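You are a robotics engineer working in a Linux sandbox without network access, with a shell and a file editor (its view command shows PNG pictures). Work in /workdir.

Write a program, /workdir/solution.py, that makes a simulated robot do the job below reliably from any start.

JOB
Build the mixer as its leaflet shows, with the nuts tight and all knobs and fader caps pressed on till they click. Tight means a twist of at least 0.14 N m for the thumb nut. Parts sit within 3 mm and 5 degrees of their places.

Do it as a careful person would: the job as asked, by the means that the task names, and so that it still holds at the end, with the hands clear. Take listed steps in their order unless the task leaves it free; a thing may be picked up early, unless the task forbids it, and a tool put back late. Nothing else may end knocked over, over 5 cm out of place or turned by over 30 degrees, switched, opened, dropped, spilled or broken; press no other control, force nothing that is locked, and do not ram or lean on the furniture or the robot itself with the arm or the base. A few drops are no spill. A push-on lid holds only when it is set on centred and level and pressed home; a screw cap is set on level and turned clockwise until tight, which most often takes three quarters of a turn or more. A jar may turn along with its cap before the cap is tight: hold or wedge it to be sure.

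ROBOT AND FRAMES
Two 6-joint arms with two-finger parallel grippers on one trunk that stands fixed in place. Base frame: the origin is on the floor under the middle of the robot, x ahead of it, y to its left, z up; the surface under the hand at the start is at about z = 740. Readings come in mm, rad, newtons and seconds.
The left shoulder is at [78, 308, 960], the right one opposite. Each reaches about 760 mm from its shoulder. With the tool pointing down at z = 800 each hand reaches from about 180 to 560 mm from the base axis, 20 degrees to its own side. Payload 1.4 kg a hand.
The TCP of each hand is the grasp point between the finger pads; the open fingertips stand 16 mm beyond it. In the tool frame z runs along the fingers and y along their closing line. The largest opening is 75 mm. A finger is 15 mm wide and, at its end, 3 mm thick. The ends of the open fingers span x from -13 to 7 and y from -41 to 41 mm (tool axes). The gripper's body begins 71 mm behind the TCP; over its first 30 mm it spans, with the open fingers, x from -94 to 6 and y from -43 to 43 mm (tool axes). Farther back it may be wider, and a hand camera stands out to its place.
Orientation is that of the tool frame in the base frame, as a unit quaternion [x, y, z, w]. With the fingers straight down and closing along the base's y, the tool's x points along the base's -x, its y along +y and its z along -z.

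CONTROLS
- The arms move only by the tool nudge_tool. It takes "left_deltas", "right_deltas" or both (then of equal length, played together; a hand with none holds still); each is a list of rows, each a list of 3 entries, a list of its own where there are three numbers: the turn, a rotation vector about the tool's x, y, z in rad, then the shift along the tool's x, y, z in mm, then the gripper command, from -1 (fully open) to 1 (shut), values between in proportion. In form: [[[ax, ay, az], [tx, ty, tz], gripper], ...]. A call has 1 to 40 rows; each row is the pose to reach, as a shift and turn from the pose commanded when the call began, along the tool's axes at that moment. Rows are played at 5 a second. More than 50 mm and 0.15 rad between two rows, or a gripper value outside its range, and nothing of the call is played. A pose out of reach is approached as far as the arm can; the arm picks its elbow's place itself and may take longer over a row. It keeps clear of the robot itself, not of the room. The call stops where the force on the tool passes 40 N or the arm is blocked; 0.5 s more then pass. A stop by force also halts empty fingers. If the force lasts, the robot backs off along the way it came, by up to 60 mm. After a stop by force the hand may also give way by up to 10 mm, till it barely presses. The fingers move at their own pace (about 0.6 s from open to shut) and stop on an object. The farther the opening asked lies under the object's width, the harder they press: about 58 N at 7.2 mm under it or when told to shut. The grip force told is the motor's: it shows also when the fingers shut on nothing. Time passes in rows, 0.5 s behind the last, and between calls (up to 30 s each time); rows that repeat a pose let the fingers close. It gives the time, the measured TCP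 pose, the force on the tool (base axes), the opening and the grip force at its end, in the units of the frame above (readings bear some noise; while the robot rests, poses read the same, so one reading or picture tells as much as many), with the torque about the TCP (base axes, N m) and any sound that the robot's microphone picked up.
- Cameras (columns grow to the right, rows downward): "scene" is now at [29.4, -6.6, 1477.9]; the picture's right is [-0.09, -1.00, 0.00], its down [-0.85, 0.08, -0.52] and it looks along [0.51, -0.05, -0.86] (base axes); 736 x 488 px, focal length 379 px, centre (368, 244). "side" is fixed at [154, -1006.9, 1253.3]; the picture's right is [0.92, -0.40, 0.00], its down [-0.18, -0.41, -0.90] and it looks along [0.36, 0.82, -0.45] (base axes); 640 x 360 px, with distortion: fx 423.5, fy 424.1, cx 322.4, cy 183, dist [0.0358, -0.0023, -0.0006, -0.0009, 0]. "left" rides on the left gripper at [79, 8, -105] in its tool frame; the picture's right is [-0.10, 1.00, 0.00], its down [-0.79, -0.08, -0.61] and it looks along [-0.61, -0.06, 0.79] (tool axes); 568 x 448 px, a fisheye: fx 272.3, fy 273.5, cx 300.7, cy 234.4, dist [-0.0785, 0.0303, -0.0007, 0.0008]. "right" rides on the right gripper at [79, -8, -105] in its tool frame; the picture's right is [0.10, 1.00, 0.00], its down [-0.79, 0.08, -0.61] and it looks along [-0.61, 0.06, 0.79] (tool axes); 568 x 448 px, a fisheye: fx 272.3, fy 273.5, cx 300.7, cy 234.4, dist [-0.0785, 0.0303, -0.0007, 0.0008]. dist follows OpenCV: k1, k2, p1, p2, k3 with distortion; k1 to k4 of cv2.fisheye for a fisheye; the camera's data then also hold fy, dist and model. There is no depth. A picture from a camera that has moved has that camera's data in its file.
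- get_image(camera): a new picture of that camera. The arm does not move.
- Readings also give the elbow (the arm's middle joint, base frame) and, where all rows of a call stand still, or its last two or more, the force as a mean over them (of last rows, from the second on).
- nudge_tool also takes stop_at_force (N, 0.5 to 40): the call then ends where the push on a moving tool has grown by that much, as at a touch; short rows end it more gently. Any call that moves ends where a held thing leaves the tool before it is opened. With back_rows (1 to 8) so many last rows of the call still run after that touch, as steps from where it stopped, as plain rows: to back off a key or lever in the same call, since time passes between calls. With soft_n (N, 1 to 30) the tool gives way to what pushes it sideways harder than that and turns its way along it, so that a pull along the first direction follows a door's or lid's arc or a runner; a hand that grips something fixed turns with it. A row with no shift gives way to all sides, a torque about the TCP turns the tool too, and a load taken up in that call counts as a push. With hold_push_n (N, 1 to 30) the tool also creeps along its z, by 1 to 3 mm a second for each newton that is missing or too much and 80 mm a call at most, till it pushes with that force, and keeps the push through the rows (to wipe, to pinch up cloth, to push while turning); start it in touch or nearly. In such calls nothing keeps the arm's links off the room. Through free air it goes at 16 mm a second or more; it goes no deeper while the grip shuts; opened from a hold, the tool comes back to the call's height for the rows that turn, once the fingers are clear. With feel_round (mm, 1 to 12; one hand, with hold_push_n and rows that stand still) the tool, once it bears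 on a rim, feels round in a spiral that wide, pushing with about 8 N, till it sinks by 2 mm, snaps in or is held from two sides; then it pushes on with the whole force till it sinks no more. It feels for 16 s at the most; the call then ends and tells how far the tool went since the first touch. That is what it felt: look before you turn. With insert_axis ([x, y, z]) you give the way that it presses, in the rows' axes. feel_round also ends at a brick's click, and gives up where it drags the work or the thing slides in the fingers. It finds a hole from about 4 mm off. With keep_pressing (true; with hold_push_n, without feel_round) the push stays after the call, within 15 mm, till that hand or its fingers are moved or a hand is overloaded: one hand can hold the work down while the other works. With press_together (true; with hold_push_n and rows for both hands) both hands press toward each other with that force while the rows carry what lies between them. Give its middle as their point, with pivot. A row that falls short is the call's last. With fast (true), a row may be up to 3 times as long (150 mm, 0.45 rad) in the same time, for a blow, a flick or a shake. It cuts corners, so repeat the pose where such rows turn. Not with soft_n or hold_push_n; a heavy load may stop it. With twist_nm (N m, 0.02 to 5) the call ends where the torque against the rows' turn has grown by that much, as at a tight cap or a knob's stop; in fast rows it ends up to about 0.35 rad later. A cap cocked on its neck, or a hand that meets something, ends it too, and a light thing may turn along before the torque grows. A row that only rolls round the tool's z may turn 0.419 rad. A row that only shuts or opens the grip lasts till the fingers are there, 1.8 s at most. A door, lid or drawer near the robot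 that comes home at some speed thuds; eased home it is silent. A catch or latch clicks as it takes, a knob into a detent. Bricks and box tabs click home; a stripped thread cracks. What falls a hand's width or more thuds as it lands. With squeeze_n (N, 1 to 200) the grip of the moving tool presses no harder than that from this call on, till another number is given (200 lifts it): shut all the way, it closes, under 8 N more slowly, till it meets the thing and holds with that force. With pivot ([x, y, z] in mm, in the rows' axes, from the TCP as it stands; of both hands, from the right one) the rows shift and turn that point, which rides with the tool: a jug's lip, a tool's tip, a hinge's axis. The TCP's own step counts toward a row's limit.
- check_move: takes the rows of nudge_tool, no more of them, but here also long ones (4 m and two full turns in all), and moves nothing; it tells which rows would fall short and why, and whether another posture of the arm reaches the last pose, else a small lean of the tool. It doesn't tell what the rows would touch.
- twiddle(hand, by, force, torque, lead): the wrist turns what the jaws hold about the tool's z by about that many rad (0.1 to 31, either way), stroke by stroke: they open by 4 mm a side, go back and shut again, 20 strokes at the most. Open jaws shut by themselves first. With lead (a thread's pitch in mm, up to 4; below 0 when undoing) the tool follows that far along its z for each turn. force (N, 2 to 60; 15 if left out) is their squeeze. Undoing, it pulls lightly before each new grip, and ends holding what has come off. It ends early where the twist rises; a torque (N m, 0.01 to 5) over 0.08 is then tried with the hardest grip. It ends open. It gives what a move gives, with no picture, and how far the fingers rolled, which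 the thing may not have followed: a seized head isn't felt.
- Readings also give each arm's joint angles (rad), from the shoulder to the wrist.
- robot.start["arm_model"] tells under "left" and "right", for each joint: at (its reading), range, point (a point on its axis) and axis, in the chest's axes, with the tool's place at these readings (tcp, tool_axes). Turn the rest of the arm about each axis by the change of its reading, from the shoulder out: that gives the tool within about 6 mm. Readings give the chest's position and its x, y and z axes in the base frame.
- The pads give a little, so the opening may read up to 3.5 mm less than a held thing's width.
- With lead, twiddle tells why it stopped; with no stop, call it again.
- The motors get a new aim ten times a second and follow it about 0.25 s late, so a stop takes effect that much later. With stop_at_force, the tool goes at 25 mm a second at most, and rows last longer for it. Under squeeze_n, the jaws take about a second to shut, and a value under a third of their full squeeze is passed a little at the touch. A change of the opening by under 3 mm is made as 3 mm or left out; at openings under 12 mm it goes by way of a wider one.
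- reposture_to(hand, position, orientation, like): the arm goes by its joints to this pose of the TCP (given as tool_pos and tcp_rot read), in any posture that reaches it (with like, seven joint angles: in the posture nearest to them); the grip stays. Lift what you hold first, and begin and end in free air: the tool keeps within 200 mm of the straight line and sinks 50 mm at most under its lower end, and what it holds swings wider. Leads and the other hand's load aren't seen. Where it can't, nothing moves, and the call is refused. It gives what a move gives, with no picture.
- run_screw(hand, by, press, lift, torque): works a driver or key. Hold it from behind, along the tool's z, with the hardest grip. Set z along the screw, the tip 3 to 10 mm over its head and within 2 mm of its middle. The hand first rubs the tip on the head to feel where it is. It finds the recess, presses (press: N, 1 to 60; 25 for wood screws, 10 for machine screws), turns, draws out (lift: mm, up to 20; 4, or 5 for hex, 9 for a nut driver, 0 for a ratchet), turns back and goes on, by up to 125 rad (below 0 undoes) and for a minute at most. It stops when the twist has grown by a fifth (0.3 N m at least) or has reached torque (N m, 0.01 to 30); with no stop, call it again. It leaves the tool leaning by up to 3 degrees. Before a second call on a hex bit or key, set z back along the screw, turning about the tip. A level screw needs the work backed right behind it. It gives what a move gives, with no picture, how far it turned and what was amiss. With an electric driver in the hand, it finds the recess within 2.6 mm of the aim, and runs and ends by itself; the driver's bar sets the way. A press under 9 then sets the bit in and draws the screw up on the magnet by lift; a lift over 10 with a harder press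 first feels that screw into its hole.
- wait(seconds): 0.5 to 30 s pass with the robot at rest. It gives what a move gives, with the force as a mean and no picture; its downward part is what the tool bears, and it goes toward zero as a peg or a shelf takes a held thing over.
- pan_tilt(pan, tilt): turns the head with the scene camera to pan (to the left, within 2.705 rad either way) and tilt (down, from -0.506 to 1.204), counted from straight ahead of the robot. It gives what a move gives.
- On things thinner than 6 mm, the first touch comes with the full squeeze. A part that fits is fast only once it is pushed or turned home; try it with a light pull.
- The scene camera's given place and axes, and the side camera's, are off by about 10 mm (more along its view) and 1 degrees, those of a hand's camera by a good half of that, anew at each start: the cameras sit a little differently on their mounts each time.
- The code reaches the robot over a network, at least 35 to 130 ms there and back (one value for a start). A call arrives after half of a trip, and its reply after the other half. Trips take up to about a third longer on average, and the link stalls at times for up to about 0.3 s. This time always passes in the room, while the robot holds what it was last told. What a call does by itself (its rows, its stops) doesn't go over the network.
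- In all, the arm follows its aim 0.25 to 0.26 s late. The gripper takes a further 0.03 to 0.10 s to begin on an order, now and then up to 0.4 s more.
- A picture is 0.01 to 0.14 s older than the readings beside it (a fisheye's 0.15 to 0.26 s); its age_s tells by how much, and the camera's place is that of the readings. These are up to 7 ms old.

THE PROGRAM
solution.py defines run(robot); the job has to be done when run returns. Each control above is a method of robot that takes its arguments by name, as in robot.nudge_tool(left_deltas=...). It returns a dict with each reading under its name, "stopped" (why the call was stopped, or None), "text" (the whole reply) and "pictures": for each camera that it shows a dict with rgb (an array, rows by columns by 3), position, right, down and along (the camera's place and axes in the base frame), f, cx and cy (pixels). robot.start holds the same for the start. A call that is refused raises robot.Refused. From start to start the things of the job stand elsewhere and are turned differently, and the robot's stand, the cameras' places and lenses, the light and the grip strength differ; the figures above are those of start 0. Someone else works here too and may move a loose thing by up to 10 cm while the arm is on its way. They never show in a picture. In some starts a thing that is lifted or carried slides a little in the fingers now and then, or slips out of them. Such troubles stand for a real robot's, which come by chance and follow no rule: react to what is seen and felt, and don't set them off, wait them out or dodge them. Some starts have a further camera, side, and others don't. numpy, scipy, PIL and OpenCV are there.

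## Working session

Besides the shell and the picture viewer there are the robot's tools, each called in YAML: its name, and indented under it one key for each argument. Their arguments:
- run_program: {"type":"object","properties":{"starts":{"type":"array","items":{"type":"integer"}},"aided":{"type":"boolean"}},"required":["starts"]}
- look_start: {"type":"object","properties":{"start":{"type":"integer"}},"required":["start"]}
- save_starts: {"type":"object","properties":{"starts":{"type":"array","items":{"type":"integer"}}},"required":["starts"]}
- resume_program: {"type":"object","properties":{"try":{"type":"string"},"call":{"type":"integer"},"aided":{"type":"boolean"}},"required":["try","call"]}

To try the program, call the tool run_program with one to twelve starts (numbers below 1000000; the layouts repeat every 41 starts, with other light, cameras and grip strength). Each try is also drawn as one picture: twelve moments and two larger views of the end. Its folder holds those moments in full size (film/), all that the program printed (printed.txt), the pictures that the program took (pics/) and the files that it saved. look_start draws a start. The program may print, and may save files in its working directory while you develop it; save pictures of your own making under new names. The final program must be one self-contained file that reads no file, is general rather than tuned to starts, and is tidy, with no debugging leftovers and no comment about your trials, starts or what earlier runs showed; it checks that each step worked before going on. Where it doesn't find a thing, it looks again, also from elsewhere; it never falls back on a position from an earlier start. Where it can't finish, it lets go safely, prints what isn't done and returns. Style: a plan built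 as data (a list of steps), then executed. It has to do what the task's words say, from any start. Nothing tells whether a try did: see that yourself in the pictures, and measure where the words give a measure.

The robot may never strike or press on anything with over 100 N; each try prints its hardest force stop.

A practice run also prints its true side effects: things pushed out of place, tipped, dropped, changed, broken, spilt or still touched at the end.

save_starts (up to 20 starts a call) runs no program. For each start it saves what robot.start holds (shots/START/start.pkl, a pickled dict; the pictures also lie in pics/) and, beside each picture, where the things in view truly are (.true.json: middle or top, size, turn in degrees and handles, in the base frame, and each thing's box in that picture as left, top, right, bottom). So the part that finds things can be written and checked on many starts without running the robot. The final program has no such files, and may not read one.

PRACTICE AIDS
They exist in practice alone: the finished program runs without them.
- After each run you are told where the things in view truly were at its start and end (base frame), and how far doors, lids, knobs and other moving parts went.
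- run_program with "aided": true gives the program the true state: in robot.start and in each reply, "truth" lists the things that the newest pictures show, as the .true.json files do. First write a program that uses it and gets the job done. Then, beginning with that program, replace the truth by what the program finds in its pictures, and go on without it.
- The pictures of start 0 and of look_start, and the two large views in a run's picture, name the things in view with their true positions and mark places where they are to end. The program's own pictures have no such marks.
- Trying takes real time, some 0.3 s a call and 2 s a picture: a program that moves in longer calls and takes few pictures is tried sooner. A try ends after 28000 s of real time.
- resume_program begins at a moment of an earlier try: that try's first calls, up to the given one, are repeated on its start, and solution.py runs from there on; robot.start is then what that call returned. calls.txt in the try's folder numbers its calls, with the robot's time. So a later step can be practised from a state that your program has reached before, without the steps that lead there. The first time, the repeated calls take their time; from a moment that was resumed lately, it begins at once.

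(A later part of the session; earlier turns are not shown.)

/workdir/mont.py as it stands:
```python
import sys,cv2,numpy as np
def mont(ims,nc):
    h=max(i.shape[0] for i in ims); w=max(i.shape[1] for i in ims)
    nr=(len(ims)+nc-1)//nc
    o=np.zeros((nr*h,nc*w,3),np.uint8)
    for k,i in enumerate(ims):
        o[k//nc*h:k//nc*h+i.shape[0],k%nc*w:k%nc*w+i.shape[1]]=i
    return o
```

```bash
cd /workdir; ls runs/003_start1 runs/003_start1/pics; cat runs/003_start1/calls.txt | cut -c1-200; grep -v -E "chest|head|elbow|opening|gripper_force" runs/003_start1/printed.txt | cut -c1-700 | head -110
```

```text
runs/003_start1:
calls.txt
film
film.png
pics
printed.txt
solution.py

runs/003_start1/pics:
000_left.json
000_left.png
000_right.json
000_right.png
000_scene.json
000_scene.png
000_side.json
000_side.png
004_right.json
004_right.png
006_right.json
006_right.png
009_left.json
009_left.png
010_scene.json
010_scene.png
012_left.json
012_left.png
014_left.json
014_left.png
016_left.json
016_left.png
019_left.json
019_left.png
021_left.json
021_left.png
023_left.json
023_left.png
025_left.json
025_left.png
028_left.json
028_left.png
030_right.json
030_right.png
032_right.json
032_right.png
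034_right.json
034_right.png
036_right.json
036_right.png
1 1.0 s nudge_tool
2 2.6 s wait
3 2.8 s check_move
4 3.0 s get_image
5 4.6 s reposture_to
6 4.8 s get_image
7 6.1 s reposture_to
8 6.2 s get_image
9 6.4 s get_image
10 7.7 s reposture_to
11 7.8 s get_image
12 8.8 s reposture_to
13 8.9 s get_image
14 10.1 s reposture_to
15 10.3 s get_image
16 11.6 s reposture_to
17 11.7 s get_image
18 12.8 s reposture_to
19 12.9 s get_image
20 14.2 s reposture_to
21 14.3 s get_image
22 15.3 s reposture_to
23 15.4 s get_image
24 17.1 s reposture_to
25 17.3 s get_image
26 18.5 s reposture_to
27 18.7 s get_image
28 19.6 s reposture_to
29 19.8 s get_image
30 20.9 s reposture_to
31 21.0 s get_image
32 22.0 s reposture_to
33 22.2 s get_image
/workdir/runs/003_start1 ['.link', 'solution.py', 'printed.txt', 'pics'] ['Refused', '_answer', '_n', 'start']
[{'name': 'mixer case', 'centre': [572.0, 108.0, 770.0], 'size': [276.0, 184.0, 61.0], 'yaw': -79.0, 'tilt': 0, 'foot_top_z': [740.0, 800.0]}, {'name': 'channel card', 'centre': [529.0, 442.0, 776.0], 'size': [12.0, 160.0, 60.0], 'yaw': -90.0, 'tilt': 0, 'foot_top_z': [746.0, 806.0]}, {'name': 'channel card', 'centre': [528.0, 310.0, 776.0], 'size': [12.0, 160.0, 60.0], 'yaw': -90.0, 'tilt': 0, 'foot_top_z': [746.0, 806.0]}, {'name': 'channel card', 'centre': [528.0, 398.0, 776.0], 'size': [12.0, 160.0, 60.0], 'yaw': -90.0, 'tilt': 0, 'foot_top_z': [746.0, 806.0]}, {'name': 'main card', 'centre': [528.0, 354.0, 776.0], 'size': [12.0, 160.0, 60.0], 'yaw': -90.0, 'tilt': 0, 'foot_top_z': [746.
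time: 1.0
left_tool_pos: [318.2, 234.2, 998.7]
left_tcp_rot: [0.002, 1.0, -0.004, 0.001]
left_wrist_force: [-2.4, 0.1, -1.8]
left_torque: [0.0, 0.01, -0.01]
left_joint angles: [0.211, 0.14, 0.0, 1.6, 1.396, 1.566, 0.208]
right_tool_pos: [268.6, -52.9, 997.6]
right_tcp_rot: [0.0, 1.0, 0.003, 0.0]
right_wrist_force: [-2.4, -2.9, -0.6]
right_torque: [0.02, 0.04, -0.02]
right_joint angles: [0.773, 0.316, 0.0, 1.388, 1.435, 1.567, 0.771]
left joints allow a turn about the tool's z of: [2.443, -1.92]
right joints allow a turn about the tool's z of: [1.222, -2.967]
time: 2.6
left_tool_pos: [318.3, 234.1, 998.7]
left_tcp_rot: [0.002, 1.0, -0.004, 0.001]
left_wrist_force: [-2.2, 0.6, -1.2]
left_mean force: [-2.19, 0.29, -1.4]
left_torque: [0.02, -0.04, 0.03]
left_joint angles: [0.211, 0.14, 0.0, 1.6, 1.396, 1.566, 0.208]
right_tool_pos: [268.7, -52.9, 997.6]
right_tcp_rot: [0.0, 1.0, 0.003, 0.0]
right_wrist_force: [-1.8, -1.4, -1.6]
right_mean force: [-1.94, -1.76, -1.25]
right_torque: [0.02, 0.02, -0.04]
right_joint angles: [0.773, 0.316, 0.0, 1.388, 1.435, 1.567, 0.771]
right hand would fall short: row 3 (row 3: the arm can't take that pose from this posture; short by 83.0 mm and 0.0 rad; no clear posture reaches the last pose from here; it does with the tool turned by [0.367, -0.367, 0.0] rad about the base axes) dict_keys(['stopped', 'text', 'right hand would fall short', 'truth', 'pictures'])
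taken dict_keys(['stopped', 'text', 'taken', 'truth', 'pictures']) dict_keys(['right'])
[{'name': 'mixer case', 'centre': [572.0, 108.0, 770.0], 'size': [276.0, 184.0, 61.0], 'yaw': -79.0, 'tilt': 0, 'foot_top_z': [740.0, 800.0]}, {'name': 'channel card', 'centre': [529.0, 442.0, 776.0], 'size': [12.0, 160.0, 60.0], 'yaw': -90.0, 'tilt': 0, 'foot_top_z': [746.0, 806.0]}, {'name': 'channel card', 'centre': [528.0, 310.0, 776.0], 'size': [12.0, 160.0, 60.0], 'yaw': -90.0, 'tilt': 0, 'foot_top_z': [746.0, 806.0]}, {'name': 'channel card', 'centre': [528.0, 398.0, 776.0], 'size': [12.0, 160.0, 60.0], 'yaw': -90.0, 'tilt': 0, 'foot_top_z': [746.0, 806.0]}, {'name': 'main card', 'centre': [528.0, 354.0, 776.0], 'size': [12.0, 160.0, 60.0], 'yaw': -90.0, 'tilt': 0, 'foot_top_z': [746.
[300, -450, 1000] [np.float64(0.0), np.float64(1.0), np.float64(0.0), np.float64(0.0)]
time: 4.6
left_tool_pos: [318.4, 234.0, 998.8]
left_tcp_rot: [0.002, 1.0, -0.004, 0.002]
left_wrist_force: [-2.5, 0.0, -2.0]
left_torque: [-0.01, -0.02, -0.01]
left_joint angles: [0.211, 0.14, 0.0, 1.6, 1.396, 1.566, 0.208]
right_tool_pos: [300.0, -451.9, 1000.0]
right_tcp_rot: [0.0, 1.0, -0.003, -0.002]
right_wrist_force: [0.7, -0.6, -0.9]
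right_torque: [-0.07, 0.0, -0.01]
right_joint angles: [-0.487, 0.194, 0.0, 1.532, 1.415, 1.578, -0.487]
[300, 450, 1000] [np.float64(0.0), np.float64(1.0), np.float64(0.0), np.float64(0.0)]
time: 6.1
left_tool_pos: [300.6, 451.2, 999.9]
left_tcp_rot: [-0.001, 1.0, 0.003, 0.003]
left_wrist_force: [-3.8, -2.5, -2.2]
left_torque: [0.06, -0.04, 0.05]
left_joint angles: [-0.487, 0.187, 0.0, 1.539, 1.407, 1.574, -0.485]
right_tool_pos: [299.9, -451.0, 999.8]
right_tcp_rot: [0.0, 1.0, -0.003, -0.003]
right_wrist_force: [0.8, -1.5, -0.1]
right_torque: [-0.03, 0.0, 0.03]
right_joint angles: [-0.485, 0.192, 0.0, 1.536, 1.414, 1.578, -0.487]
[480, 340, 860] [np.float64(0.0), np.float64(1.0), np.float64(0.0), np.float64(0.0)]
time: 7.7
left_tool_pos: [480.4, 340.0, 860.9]
left_tcp_rot: [0.002, 1.0, 0.0, 0.003]
left_wrist_force: [-7.6, -0.4, 0.0]
left_torque: [0.01, 0.01, -0.03]
left_joint angles: [-0.086, 0.833, 0.0, 1.121, 1.183, 1.571, -0.089]
right_tool_pos: [299.6, -451.3, 999.7]
right_tcp_rot: [0.0, 1.0, -0.003, -0.003]
right_wrist_force: [1.0, 0.3, -0.1]
right_torque: [-0.02, 0.06, -0.01]
right_joint angles: [-0.487, 0.192, 0.0, 1.536, 1.414, 1.578, -0.487]
[540, 340, 850] [np.float64(0.0), np.float64(0.9848077530122081), np.float64(0.0), np.float64(0.17364817766693036)]
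time: 8.8
left_tool_pos: [539.9, 339.5, 849.6]
left_tcp_rot: [0.002, 0.985, 0.001, 0.171]
left_wrist_force: [0.2, 0.4, -0.7]
left_torque: [-0.04, 0.09, -0.01]
left_joint angles: [-0.084, 0.742, 0.0, 1.326, 0.731, 1.543, -0.084]
right_tool_pos: [299.7, -451.2, 999.7]
right_tcp_rot: [0.0, 1.0, -0.003, -0.003]
right_wrist_force: [1.6, -0.9, 0.6]
right_torque: [-0.03, 0.01, -0.01]
right_joint angles: [-0.487, 0.192, 0.0, 1.536, 1.414, 1.578, -0.487]
[500, 220, 830] [np.float64(-0.33682408883346515), np.float64(0.9254165783983234), np.float64(0.0593911746138847), np.float64(0.16317591116653482)]
time: 10.1
left_tool_pos: [500.8, 220.1, 829.5]
left_tcp_rot: [-0.337, 0.926, 0.058, 0.164]
left_wrist_force: [1.9, -0.5, -2.1]
left_torque: [-0.09, -0.01, -0.05]
left_joint angles: [0.206, 0.682, 0.0, 1.501, 0.735, 1.841, 0.873]
right_tool_pos: [299.6, -451.2, 999.8]
right_tcp_rot: [0.0, 1.0, -0.003, -0.003]
right_wrist_force: [1.4, -1.0, 0.0]
right_torque: [-0.05, -0.01, 0.0]
right_joint angles: [-0.487, 0.192, 0.0, 1.538, 1.414, 1.578, -0.487]
[520, 130, 860] [np.float64(0.08682408883346517), np.float64(0.9924038765061041), np.float64(-0.007596123493895969), np.float64(0.08682408883346517)]
time: 11.6
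left_tool_pos: [520.5, 129.6, 861.3]
left_tcp_rot: [0.087, 0.992, -0.007, 0.091]
left_wrist_force: [-5.0, 1.8, -0.8]
left_torque: [-0.03, 0.0, 0.04]
left_joint angles: [0.349, 0.976, 0.0, 0.845, 1.143, 1.604, 0.173]
right_tool_pos: [299.7, -451.2, 999.8]
right_tcp_rot: [0.0, 1.0, -0.003, -0.003]
right_wrist_force: [0.8, -1.3, 0.2]
right_torque: [-0.04, 0.02, -0.02]
right_joint angles: [-0.487, 0.192, 0.0, 1.538, 1.414, 1.578, -0.487]
[580, 110, 850] [np.float64(0.08418598282936919), np.float64(0.9622501868990583), np.float64(-0.022557566113149834), np.float64(0.25783416049629954)]
time: 12.8
left_tool_pos: [579.5, 110.1, 848.8]
left_tcp_rot: [0.081, 0.963, -0.023, 0.256]
left_wrist_force: [-2.7, 2.5, -0.4]
left_torque: [-0.06, 0.0, -0.05]
left_joint angles: [0.365, 0.89, 0.0, 1.105, 0.634, 1.663, 0.171]
```

View /workdir/runs/003_start1/film.png

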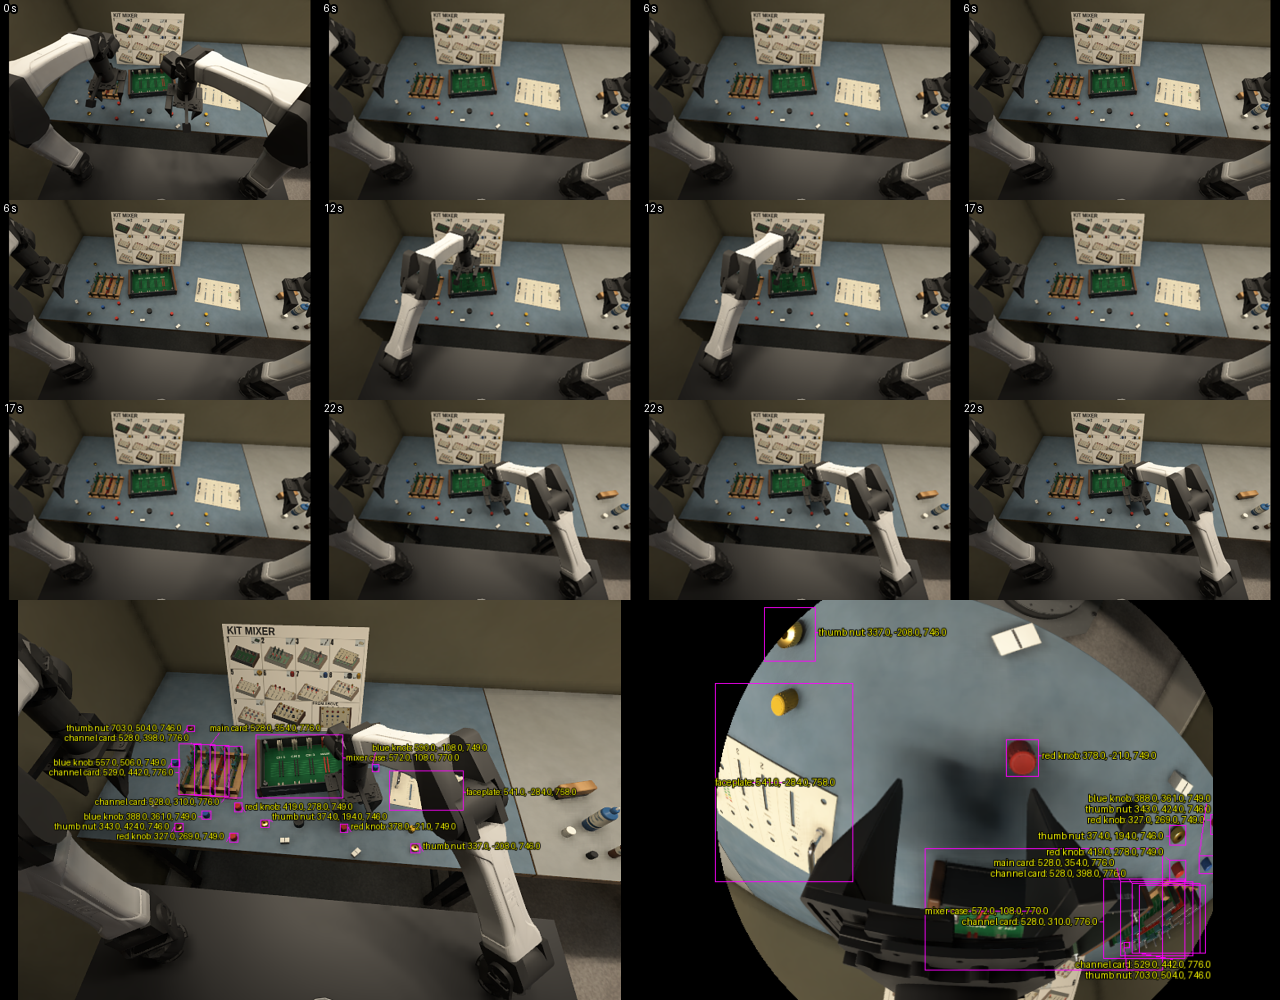

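```bash
cd /workdir; cat > show.py <<'E'
import sys,cv2,glob
from mont import mont
# show.py run scale ncols ids...
run=glob.glob(f'runs/{sys.argv[1]}*')[0]; s=float(sys.argv[2]); nc=int(sys.argv[3]); ims=[]
for i in sys.argv[4:]:
    f=glob.glob(f'{run}/pics/{int(i):03d}_*.png')[0]
    im=cv2.imread(f)
    if 'left' in f or 'right' in f: im=im[::-1,::-1]
    im=cv2.resize(im,None,fx=s,fy=s,interpolation=cv2.INTER_CUBIC)
    cv2.putText(im,i,(5,20),0,.7,(0,255,255),2); ims.append(im)
cv2.imwrite('v/a.png',mont(ims,nc))
E
python3 show.py 003 1.5 2 12 14 16 19; cp v/a.png v/b.png;  python3 show.py 003 1.5 2 21 25 30 32
```

```text
(no output)
```

View /workdir/v/b.png

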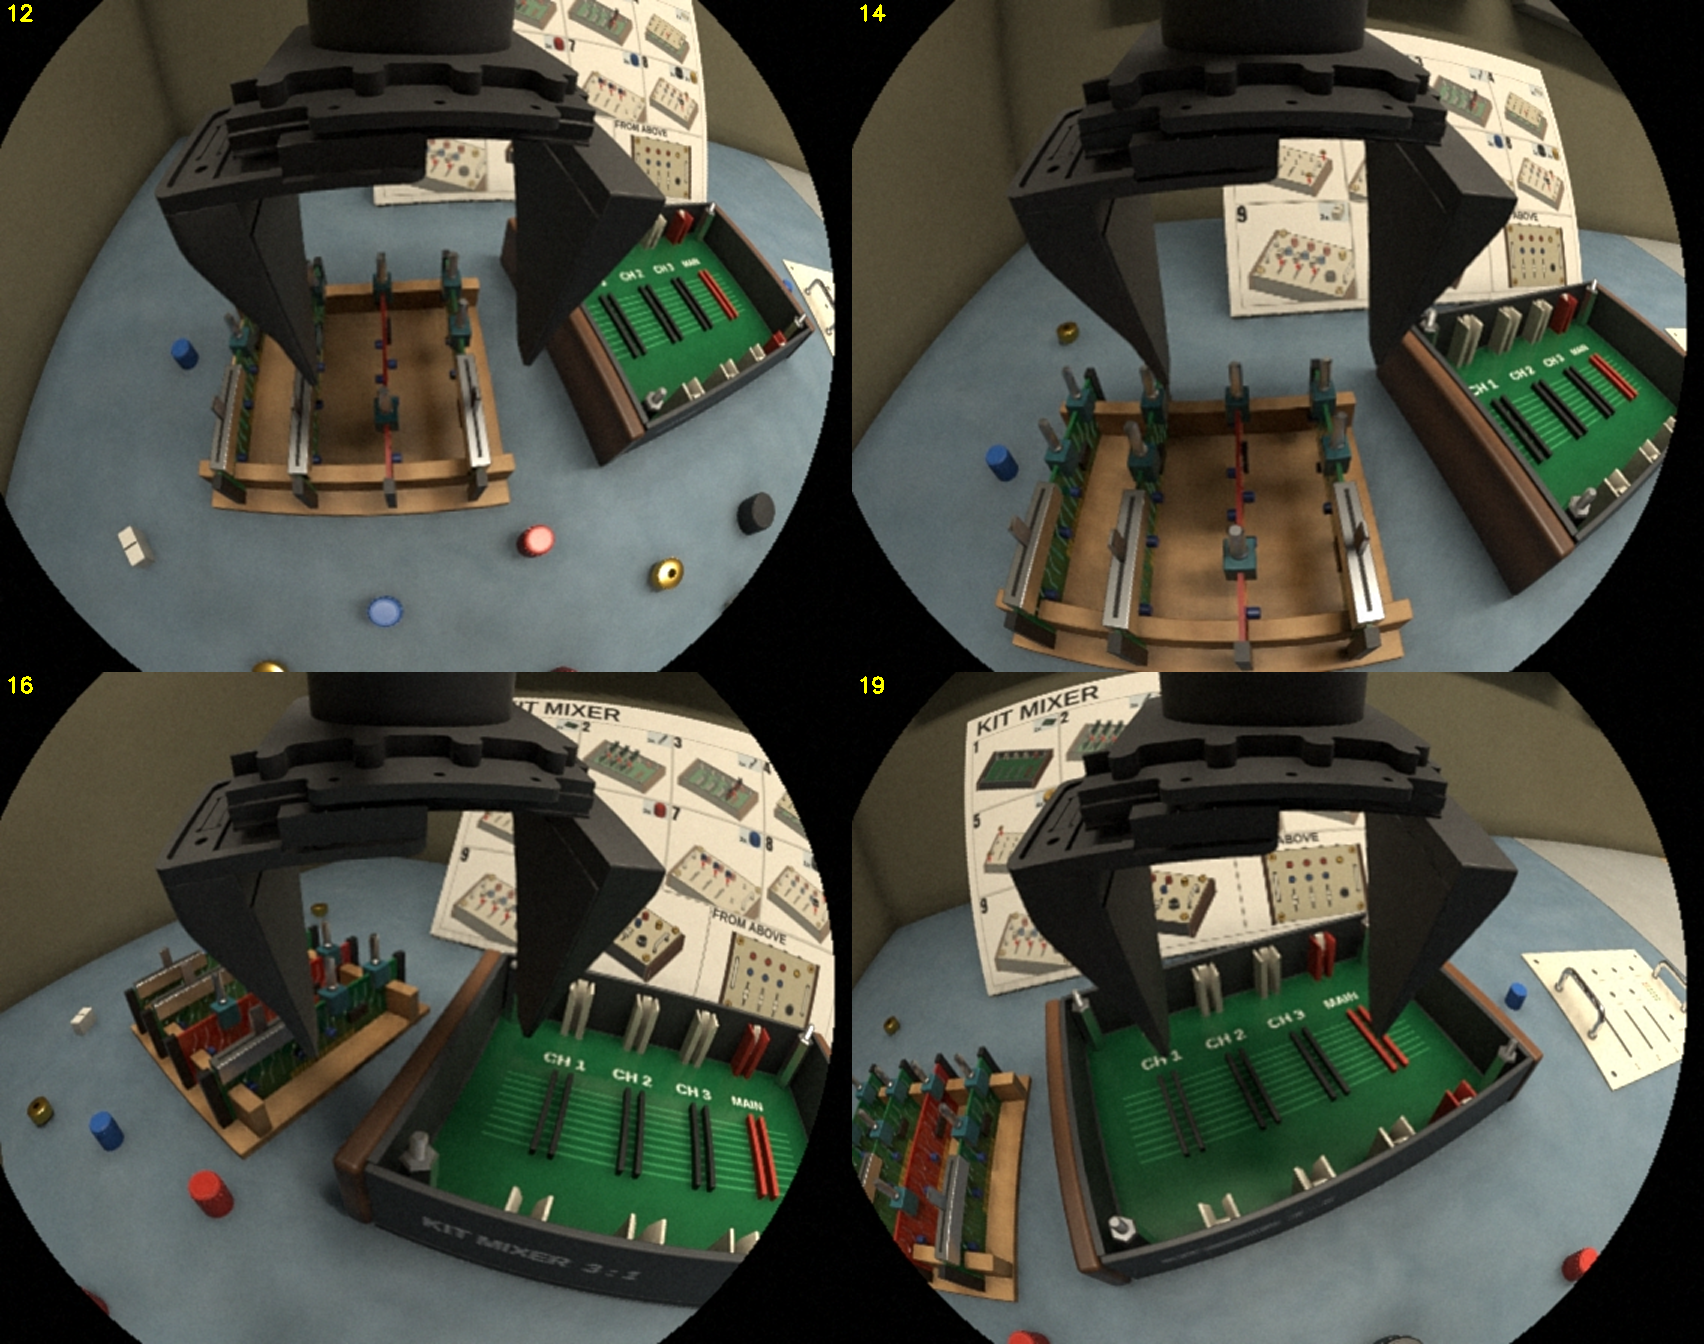

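View /workdir/v/a.png

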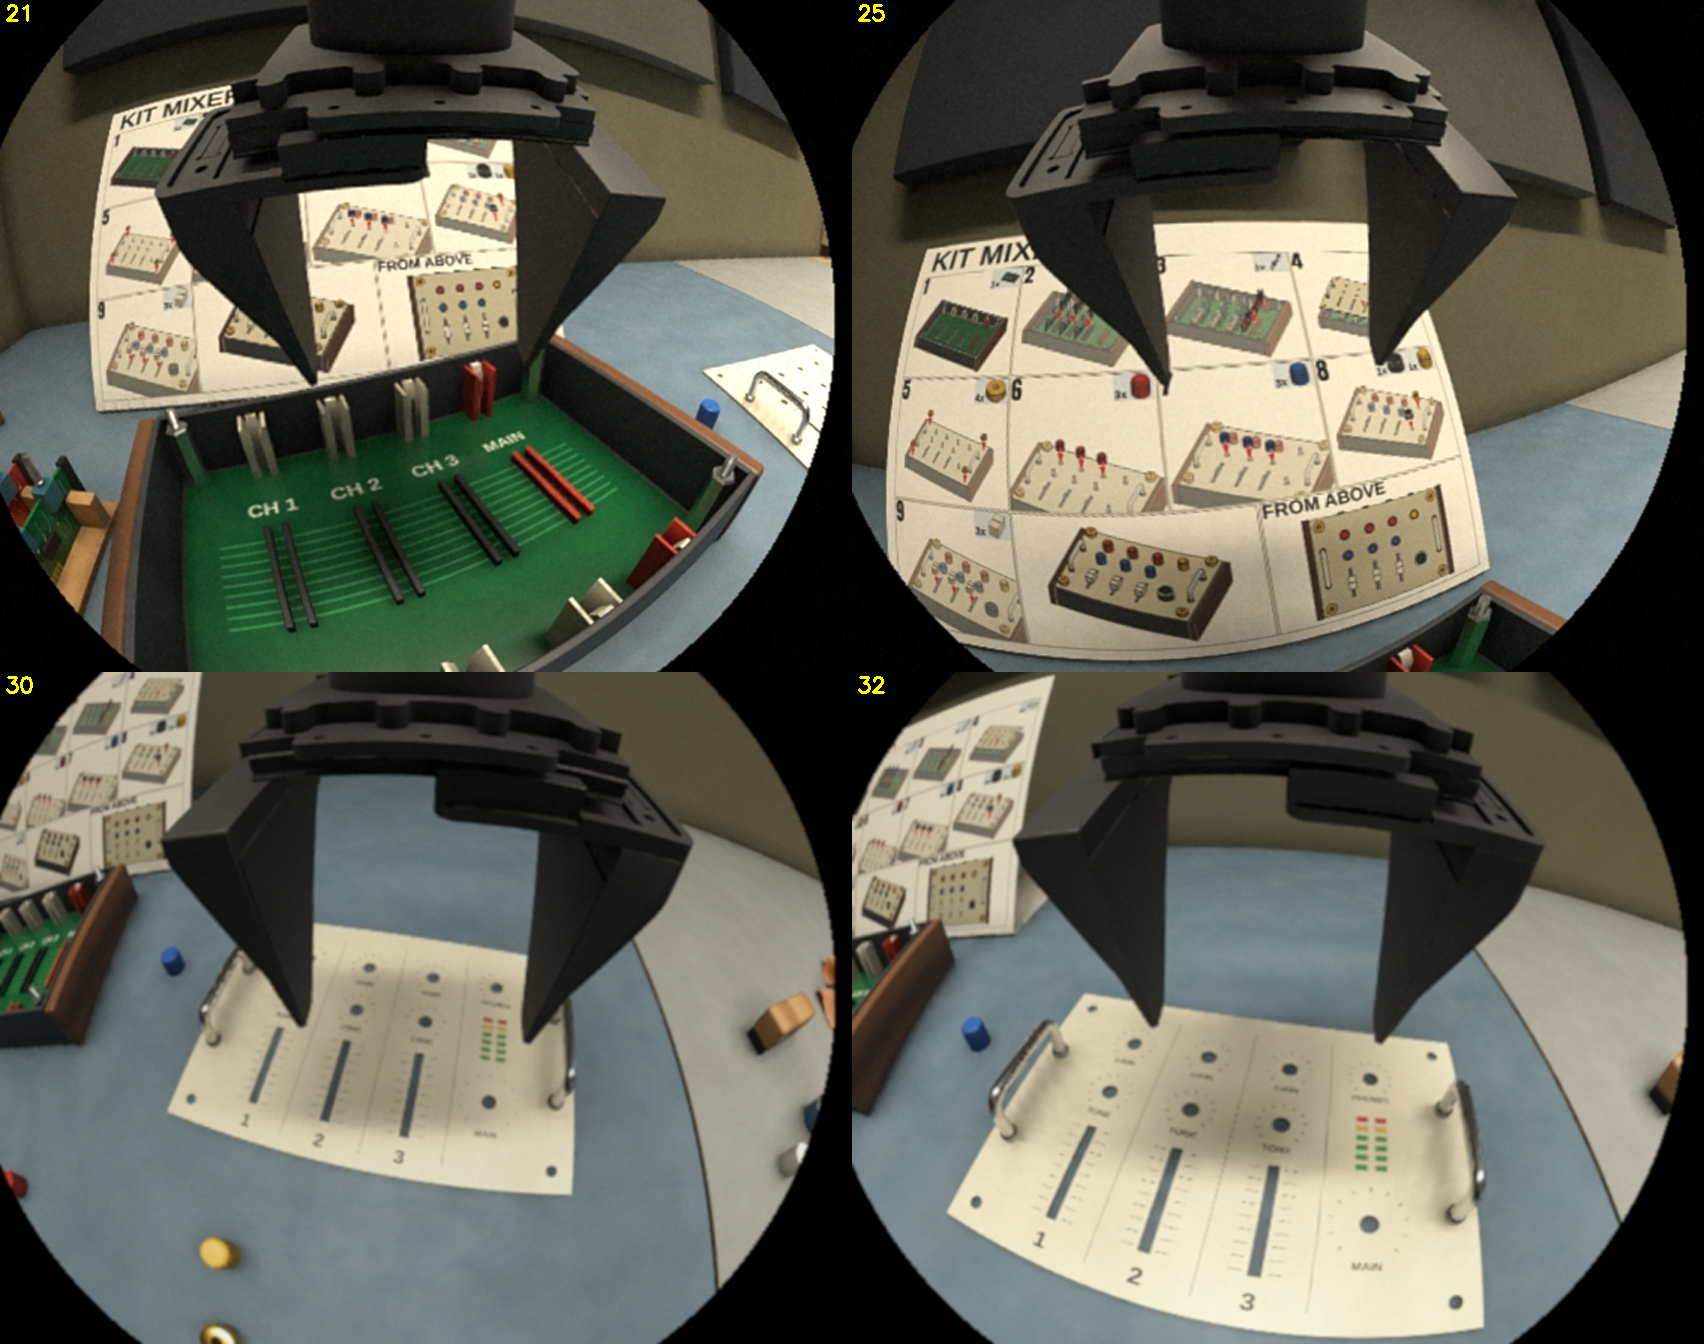

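```bash
cd /workdir; cat > truth.py <<'E'
import json,glob,numpy as np
def things(s):
    th={}
    for f in glob.glob(f'shots/{s}/pics/*.true.json'):
        for t in json.load(open(f))['things']: th[(t['name'],tuple(t['centre']))]=t
    return list(th.values())
E
python3 -c "
from truth import *
import cv2
from mont import mont
ims=[]
for s in range(25):
    th=things(s)
    d=lambda c:min(np.hypot(c[0]-60,c[1]-300),np.hypot(c[0]-60,c[1]+300))
    sm=[t for t in th if t['size'][1]<30]
    print(s,len(sm),'case d %.0f'%d([t for t in th if 'case' in t['name']][0]['centre']),'minx %.0f'%min(t['centre'][0] for t in sm),[(t['name'][:5],int(t['centre'][0]),int(t['centre'][1]),int(d(t['centre']))) for t in sm if d(t['centre'])>520])
    im=np.full((220,380,3),255,np.uint8); P=lambda x,y:(int((650-y)*.29),int((950-x)*.29))
    for y in(300,-300):
        for r in (485,655): cv2.circle(im,P(60,y),int(r*.29),(200,200,200),1)
    for t in th:
        c=t['centre'];a=np.radians(t['yaw']);R=np.array([[np.cos(a),-np.sin(a)],[np.sin(a),np.cos(a)]])
        pts=[P(*(c[:2]+R@(np.array(k)*t['size'][:2])/2)) for k in((1,1),(1,-1),(-1,-1),(-1,1))]
        cv2.polylines(im,[np.array(pts)],True,(0,0,255) if t['size'][1]<30 else (0,0,0))
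    cv2.putText(im,str(s),(5,20),0,.7,(0,0,0),2); cv2.rectangle(im,(0,0),(379,219),(0,0,0)); ims.append(im)
cv2.imwrite('v/a.png',mont(ims[:24],4))
"
```

```text
0 10 case d 591 minx 385 []
1 10 case d 547 minx 327 [('thumb', 703, 504, 674), ('blue ', 557, 506, 538), ('blue ', 590, -108, 563)]
2 10 case d 618 minx 416 [('thumb', 656, 504, 629)]
3 10 case d 596 minx 382 [('red k', 607, 521, 589)]
4 10 case d 678 minx 427 [('blue ', 521, -59, 520)]
5 10 case d 618 minx 368 [('blue ', 575, 480, 545), ('blue ', 585, -121, 554)]
6 10 case d 570 minx 363 [('blue ', 571, -138, 536)]
7 10 case d 608 minx 380 [('blue ', 697, 328, 637)]
8 10 case d 570 minx 329 []
9 10 case d 530 minx 338 []
10 10 case d 635 minx 375 []
11 10 case d 600 minx 384 [('thumb', 603, 357, 545)]
12 10 case d 546 minx 328 []
13 10 case d 605 minx 389 []
14 10 case d 601 minx 356 []
15 10 case d 553 minx 357 []
16 10 case d 598 minx 378 [('red k', 701, 430, 654)]
17 10 case d 554 minx 384 [('thumb', 570, 433, 527), ('red k', 627, 451, 586), ('blue ', 645, -167, 599)]
18 10 case d 592 minx 391 [('red k', 562, 460, 526)]
19 10 case d 615 minx 384 [('red k', 578, 523, 563)]
20 10 case d 558 minx 313 [('thumb', 560, 470, 528)]
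21 10 case d 598 minx 380 []
22 10 case d 560 minx 371 []
23 10 case d 587 minx 334 [('thumb', 559, 515, 543)]
24 10 case d 523 minx 284 []
```

View /workdir/v/a.png

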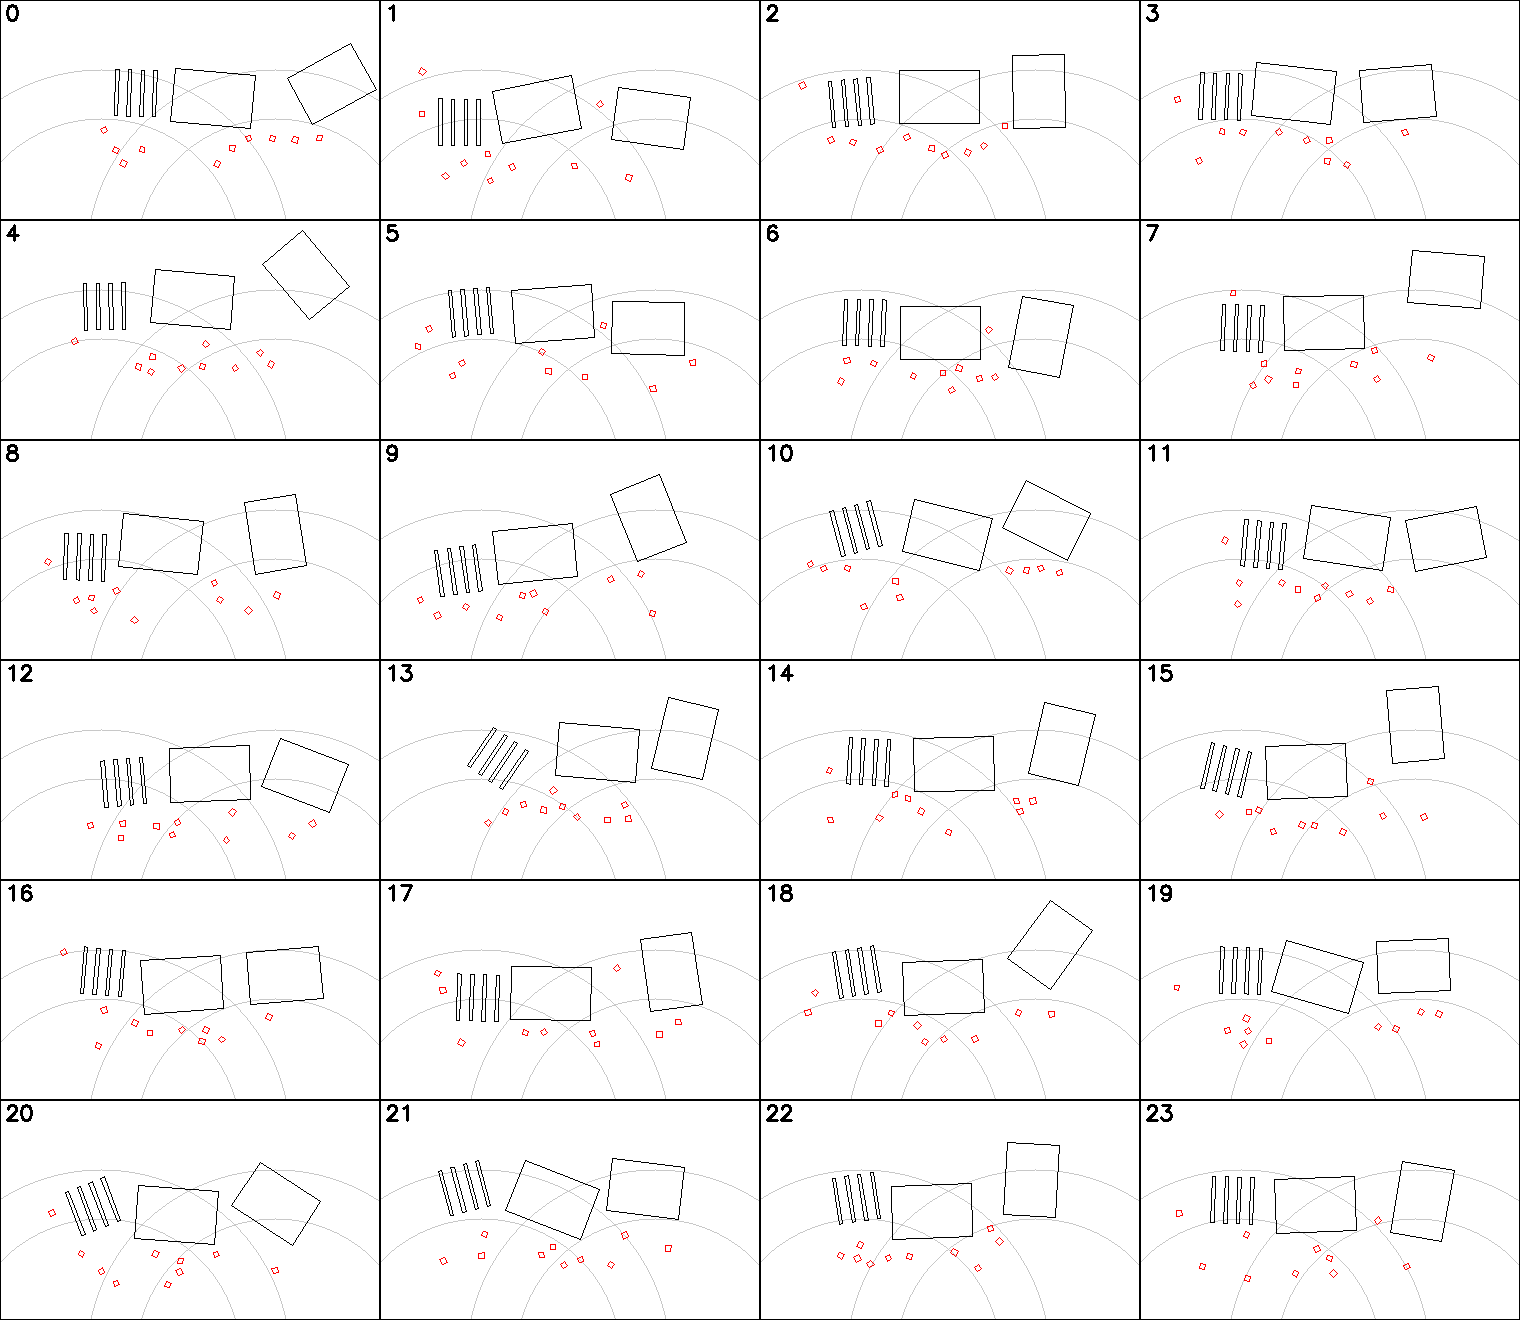

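```bash
cd /workdir; cat > lib.py <<'E'
import numpy as np, json, pickle
from scipy.spatial.transform import Rotation as Ro
np.set_printoptions(precision=2,suppress=True,linewidth=160)
DOWN=np.diag([-1.,1,-1])
def rz(a): return Ro.from_euler('z',a,degrees=True).as_matrix()
def ry(a): return Ro.from_euler('y',a,degrees=True).as_matrix()
def rx(a): return Ro.from_euler('x',a,degrees=True).as_matrix()
def ori(tilt,yaw): return rz(yaw)@ry(-tilt)@DOWN
def rv(R): return Ro.from_matrix(R).as_rotvec()
def ex(v): return Ro.from_rotvec(v).as_matrix()
class Log:
    def __init__(s,robot): s.r=robot; s.start=robot.start; s.Refused=robot.Refused; s.f=open('log.jsonl','w'); s.w('start',{},robot.start)
    def w(s,n,k,r):
        d={a:b for a,b in r.items() if a not in('pictures',)}
        s.f.write(json.dumps({'call':n,'args':k,'r':d},default=lambda o:o.tolist())+'\n'); s.f.flush()
    def __getattr__(s,n):
        def f(**k):
            r=getattr(s.r,n)(**k); s.w(n,k,r); return r
        return f
class Arm:
    def __init__(s,robot,h):
        s.rb=robot; s.h=h; s.read(robot.start); s.cp,s.cR=s.p.copy(),s.R.copy(); s.g=1-2*s.op/75
        s.g=float(np.clip(s.g,-1,1))
    def read(s,r):
        h=s.h; s.r=r; s.p=np.array(r[h+'_tool_pos']); s.R=Ro.from_quat(r[h+'_tcp_rot']).as_matrix(); s.op=r[h+'_opening']
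        s.F=np.array(r[h+'_wrist_force']); s.T=np.array(r[h+'_torque']); s.q=np.array(r[h+'_joint angles']); s.gf=r[h+'_gripper_force']
    def say(s,t=''):
        extra=[l for l in s.r['text'].split('\n') if not l.startswith(('left_','right_','time','chest','head','left joints','right joints'))]
        print(t,s.h[0],'p',s.p,'e',s.p-s.cp,'re',np.degrees(rv(s.R@s.cR.T)),'F',s.F,'T',s.T,'op',s.op,'gf',s.gf,s.r['stopped'] or '',*extra)
    def play(s,poses,**k):
        rows=[[rv(s.cR.T@R).tolist(),(s.cR.T@(p-s.cp)).tolist(),float(g)] for p,R,g in poses]
        r=s.rb.nudge_tool(**{s.h+'_deltas':rows},**k); s.read(r)
        s.cp,s.cR,s.g=np.array(poses[-1][0],float),poses[-1][1],poses[-1][2]
        if r['stopped']: s.cp,s.cR=s.p.copy(),s.R.copy()
        return r
    def go(s,p=None,R=None,w=None,step=30,hold=1,**k):
        p=s.cp if p is None else np.array(p,float); R=s.cR if R is None else R
        g=s.g if w is None else 1-2*w/75
        v=rv(R@s.cR.T); n=int(max(1,np.ceil(np.linalg.norm(p-s.cp)/step),np.ceil(np.linalg.norm(v)/.13)))
        return s.play([(s.cp+(p-s.cp)*i/n,ex(v*i/n)@s.cR,g) for i in range(1,n+1)]+[(p,R,g)]*hold,**k)
    def by(s,d,**k): return s.go(s.cp+np.array(d,float),**k)
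    def jump(s,p,R):
        r=s.rb.reposture_to(hand=s.h,position=list(map(float,p)),orientation=Ro.from_matrix(R).as_quat().tolist()); s.read(r); s.cp,s.cR=np.array(p,float),R
    def pic(s): return s.rb.get_image(camera=s.h)
def find(r,n): return [t for t in r['truth'] if t['name']==n]
E
cat > solution.py <<'E'
import sys; sys.path.insert(0,'/workdir')
from lib import *
def run(robot):
    robot=Log(robot); L=Arm(robot,'left'); R=Arm(robot,'right')
    R.jump([300,-450,1000],ori(0,0))
    L.jump([560,120,900],ori(30,0)); L.say()
    for d in ([1,0,0],[0,1,0],[0,0,1]):
        for k in (1,1,1,1,-1,-1,-1,-1):
            L.by(np.array(d)*k); L.say(str(np.array(d)*k))
    for d in ([30,0,0],[-30,0,0],[0,30,0],[0,-30,0],[0,0,30],[0,0,-30]):
        L.by(d); L.say(str(d))
    L.read(robot.wait(seconds=2)); L.say('wait')
    c=find(robot.start,'mixer case')[0]; C=np.array(c['centre']); Rc=rz(c['yaw'])
    # left cheek
    p=C+Rc@[-131,-50,0]; p[2]=850
    L.go(p,ori(20,c['yaw']+90),w=40); L.say(); L.pic()
    L.by([0,0,-55],stop_at_force=15); L.say('down'); L.pic()
    L.go(w=0,hold=4); L.say('shut'); L.pic()
    for i in range(3):
        L.by([-10,0,0]); L.say('pull')
    print(find(robot.get_image(camera='scene'),'mixer case'))
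    for i in range(3):
        L.by([0,-10,0]); L.say('pull')
    for i in range(4):
        L.by([0,-10,0]); L.say('pull')
    for i in range(4):
        L.by([0,0,5]); L.say('lift')
    print(find(robot.get_image(camera='scene'),'mixer case'))
    L.by([0,0,-20]); L.go(w=40,hold=3); L.by([0,0,60]); L.say()
    robot.get_image(camera='scene')
E
```

```text
(no output)
```

run_program:
  starts: [1]
  aided: true

```text
start 1: the program ran to its end; ended at 63 s after 59 calls; force stops 0; side effects: none; picture: runs/004_start1/film.png
truly, at the start (base frame, mm): mixer case middle [572.0, 108.0, 770.0], turned -79.0 degrees; channel card middle [529.0, 442.0, 776.0], turned -90.0 degrees; channel card middle [528.0, 310.0, 776.0], turned -90.0 degrees; channel card middle [528.0, 398.0, 776.0], turned -90.0 degrees; main card middle [528.0, 354.0, 776.0], turned -90.0 degrees; faceplate middle [541.0, -284.0, 758.0], turned -98.0 degrees; thumb nut middle [703.0, 504.0, 746.0], turned -38.0 degrees; thumb nut middle [343.0, 424.0, 746.0], turned 132.0 degrees; thumb nut middle [374.0, 194.0, 746.0], turned -152.0 degrees; thumb nut middle [337.0, -208.0, 746.0], turned -106.0 degrees; red knob middle [327.0, 269.0, 749.0], turned 23.0 degrees; red knob middle [419.0, 278.0, 749.0], turned -171.0 degrees; red knob middle [378.0, -21.0, 749.0], turned 4.0 degrees; blue knob middle [557.0, 506.0, 749.0], turned -95.0 degrees; blue knob middle [590.0, -108.0, 749.0], turned -139.0 degrees; blue knob middle [388.0, 361.0, 749.0], turned 122.0 degrees
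truly, at the end (base frame, mm): mixer case middle [557.0, 75.0, 770.0], turned -69.0 degrees; channel card middle [529.0, 442.0, 776.0], turned -90.0 degrees; channel card middle [528.0, 310.0, 776.0], turned -90.0 degrees; channel card middle [528.0, 398.0, 776.0], turned -90.0 degrees; main card middle [528.0, 354.0, 776.0], turned -90.0 degrees; faceplate middle [541.0, -284.0, 758.0], turned -98.0 degrees; thumb nut middle [703.0, 504.0, 746.0], turned -38.0 degrees; thumb nut middle [343.0, 424.0, 746.0], turned 132.0 degrees; thumb nut middle [374.0, 194.0, 746.0], turned -152.0 degrees; thumb nut middle [337.0, -208.0, 746.0], turned -106.0 degrees; red knob middle [327.0, 269.0, 749.0], turned 23.0 degrees; red knob middle [419.0, 278.0, 749.0], turned -171.0 degrees; red knob middle [378.0, -21.0, 749.0], turned 4.0 degrees; blue knob middle [590.0, -108.0, 749.0], turned -139.0 degrees; blue knob middle [388.0, 361.0, 749.0], turned 122.0 degrees; yellow knob middle [390.0, -204.0, 749.0], turned -86.0 degrees
0 gf 0.0 
down l p [497.8 227.8 794.5] e [-0.12  0.75 -0.5 ] re [ 0.05 -0.02 -0.03] F [-0.6  0.3  1.6] T [ 0.03  0.03 -0.01] op 40.0 gf 0.1 
shut l p [497.7 227.3 794.4] e [-0.22  0.25 -0.6 ] re [ 0.42  0.06 -2.19] F [-1.4  1.5  1. ] T [-0.09 -0.04 -0.44] op 16.0 gf 59.0 
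pull l p [495.2 227.  794.7] e [ 7.28 -0.05 -0.3 ] re [ 0.49 -1.58 -2.32] F [ 7.2 -0.5 -0.2] T [ 0.21  0.29 -0.36] op 15.8 gf 59.1 
pull l p [488.6 226.2 794.8] e [10.68 -0.85 -0.2 ] re [ 0.03 -2.46 -1.24] F [ 4.8 -0.7  0.1] T [ 0.27  0.07 -0.17] op 16.0 gf 59.0 
pull l p [481.2 225.8 794.8] e [13.28 -1.25 -0.2 ] re [-0.15 -2.84 -0.  ] F [ 7.4 -2.8 -0.5] T [0.36 0.15 0.04] op 16.0 gf 59.0 
[{'name': 'mixer case', 'centre': [564.0, 111.0, 770.0], 'size': [276.0, 184.0, 61.0], 'yaw': -76.0, 'tilt': 0, 'foot_top_z': [740.0, 800.0]}]
pull l p [476.5 219.2 794.7] e [ 8.58  2.15 -0.3 ] re [ 0.22 -2.01  0.78] F [ 2.8  1.4 -0.3] T [-0.23 -0.23  0.  ] op 15.8 gf 58.6 
pull l p [471.8 213.4 794.4] e [ 3.88  6.35 -0.6 ] re [ 0.96 -0.78  1.87] F [0.7 5.1 0.2] T [-0.64 -0.14  0.24] op 15.8 gf 59.0 
pull l p [467.6 208.3 794.3] e [-0.32 11.25 -0.7 ] re [ 2.11 -0.11  2.9 ] F [-3.3  8.7  0.1] T [-0.77 -0.24  0.38] op 16.0 gf 59.6 
pull l p [463.7 202.9 794.3] e [-4.22 15.85 -0.7 ] re [3.16 0.54 3.93] F [-5.   9.4  0.1] T [-0.7  -0.37  0.59] op 16.2 gf 58.8 
pull l p [461.9 196.1 794.2] e [-6.02 19.05 -0.8 ] re [4.33 0.88 4.37] F [-5.4  8.7  0. ] T [-0.29 -0.37  0.67] op 16.4 gf 58.4 
pull l p [461.7 189.5 794.1] e [-6.22 22.45 -0.9 ] re [5.11 1.07 4.51] F [-4.2 10.1  0.1] T [-0.36 -0.35  0.7 ] op 16.6 gf 59.1 
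pull l p [461.6 180.8 794.2] e [-6.32 23.75 -0.8 ] re [5.54 1.09 4.72] F [-6.2 11.   0.4] T [-0.35 -0.41  0.79] op 16.8 gf 59.8 
lift l p [461.  176.9 796.3] e [-6.92 19.85 -3.7 ] re [4.7  1.14 4.79] F [-1.7  6.5 -0.9] T [-0.19 -0.46  0.78] op 16.6 gf 59.4 
lift l p [460.9 176.2 801. ] e [-7.02 19.15 -4.  ] re [4.5  1.12 4.64] F [-2.   7.1 -5.8] T [-0.19 -0.38  0.79] op 16.4 gf 58.6 
lift l p [461.3 175.5 805.8] e [-6.62 18.45 -4.2 ] re [4.26 0.99 4.71] F [-2.   5.2 -6.2] T [-0.07 -0.4   0.77] op 16.2 gf 58.5 
lift l p [462.  174.9 810.4] e [-5.92 17.85 -4.6 ] re [4.27 0.88 4.71] F [-0.3  4.6 -7.2] T [ 0.03 -0.34  0.77] op 16.0 gf 59.2 
[{'name': 'mixer case', 'centre': [557.0, 77.0, 777.0], 'size': [276.0, 184.0, 61.0], 'yaw': -69.0, 'tilt': 3, 'foot_top_z': [739.0, 815.0]}]
 l p [467.9 158.2 855.4] e [-0.02  1.15  0.4 ] re [0.38 0.13 0.03] F [ 0.9  0.3 -1.1] T [-0.01 -0.05  0.03] op 40.4 gf 0.0
```

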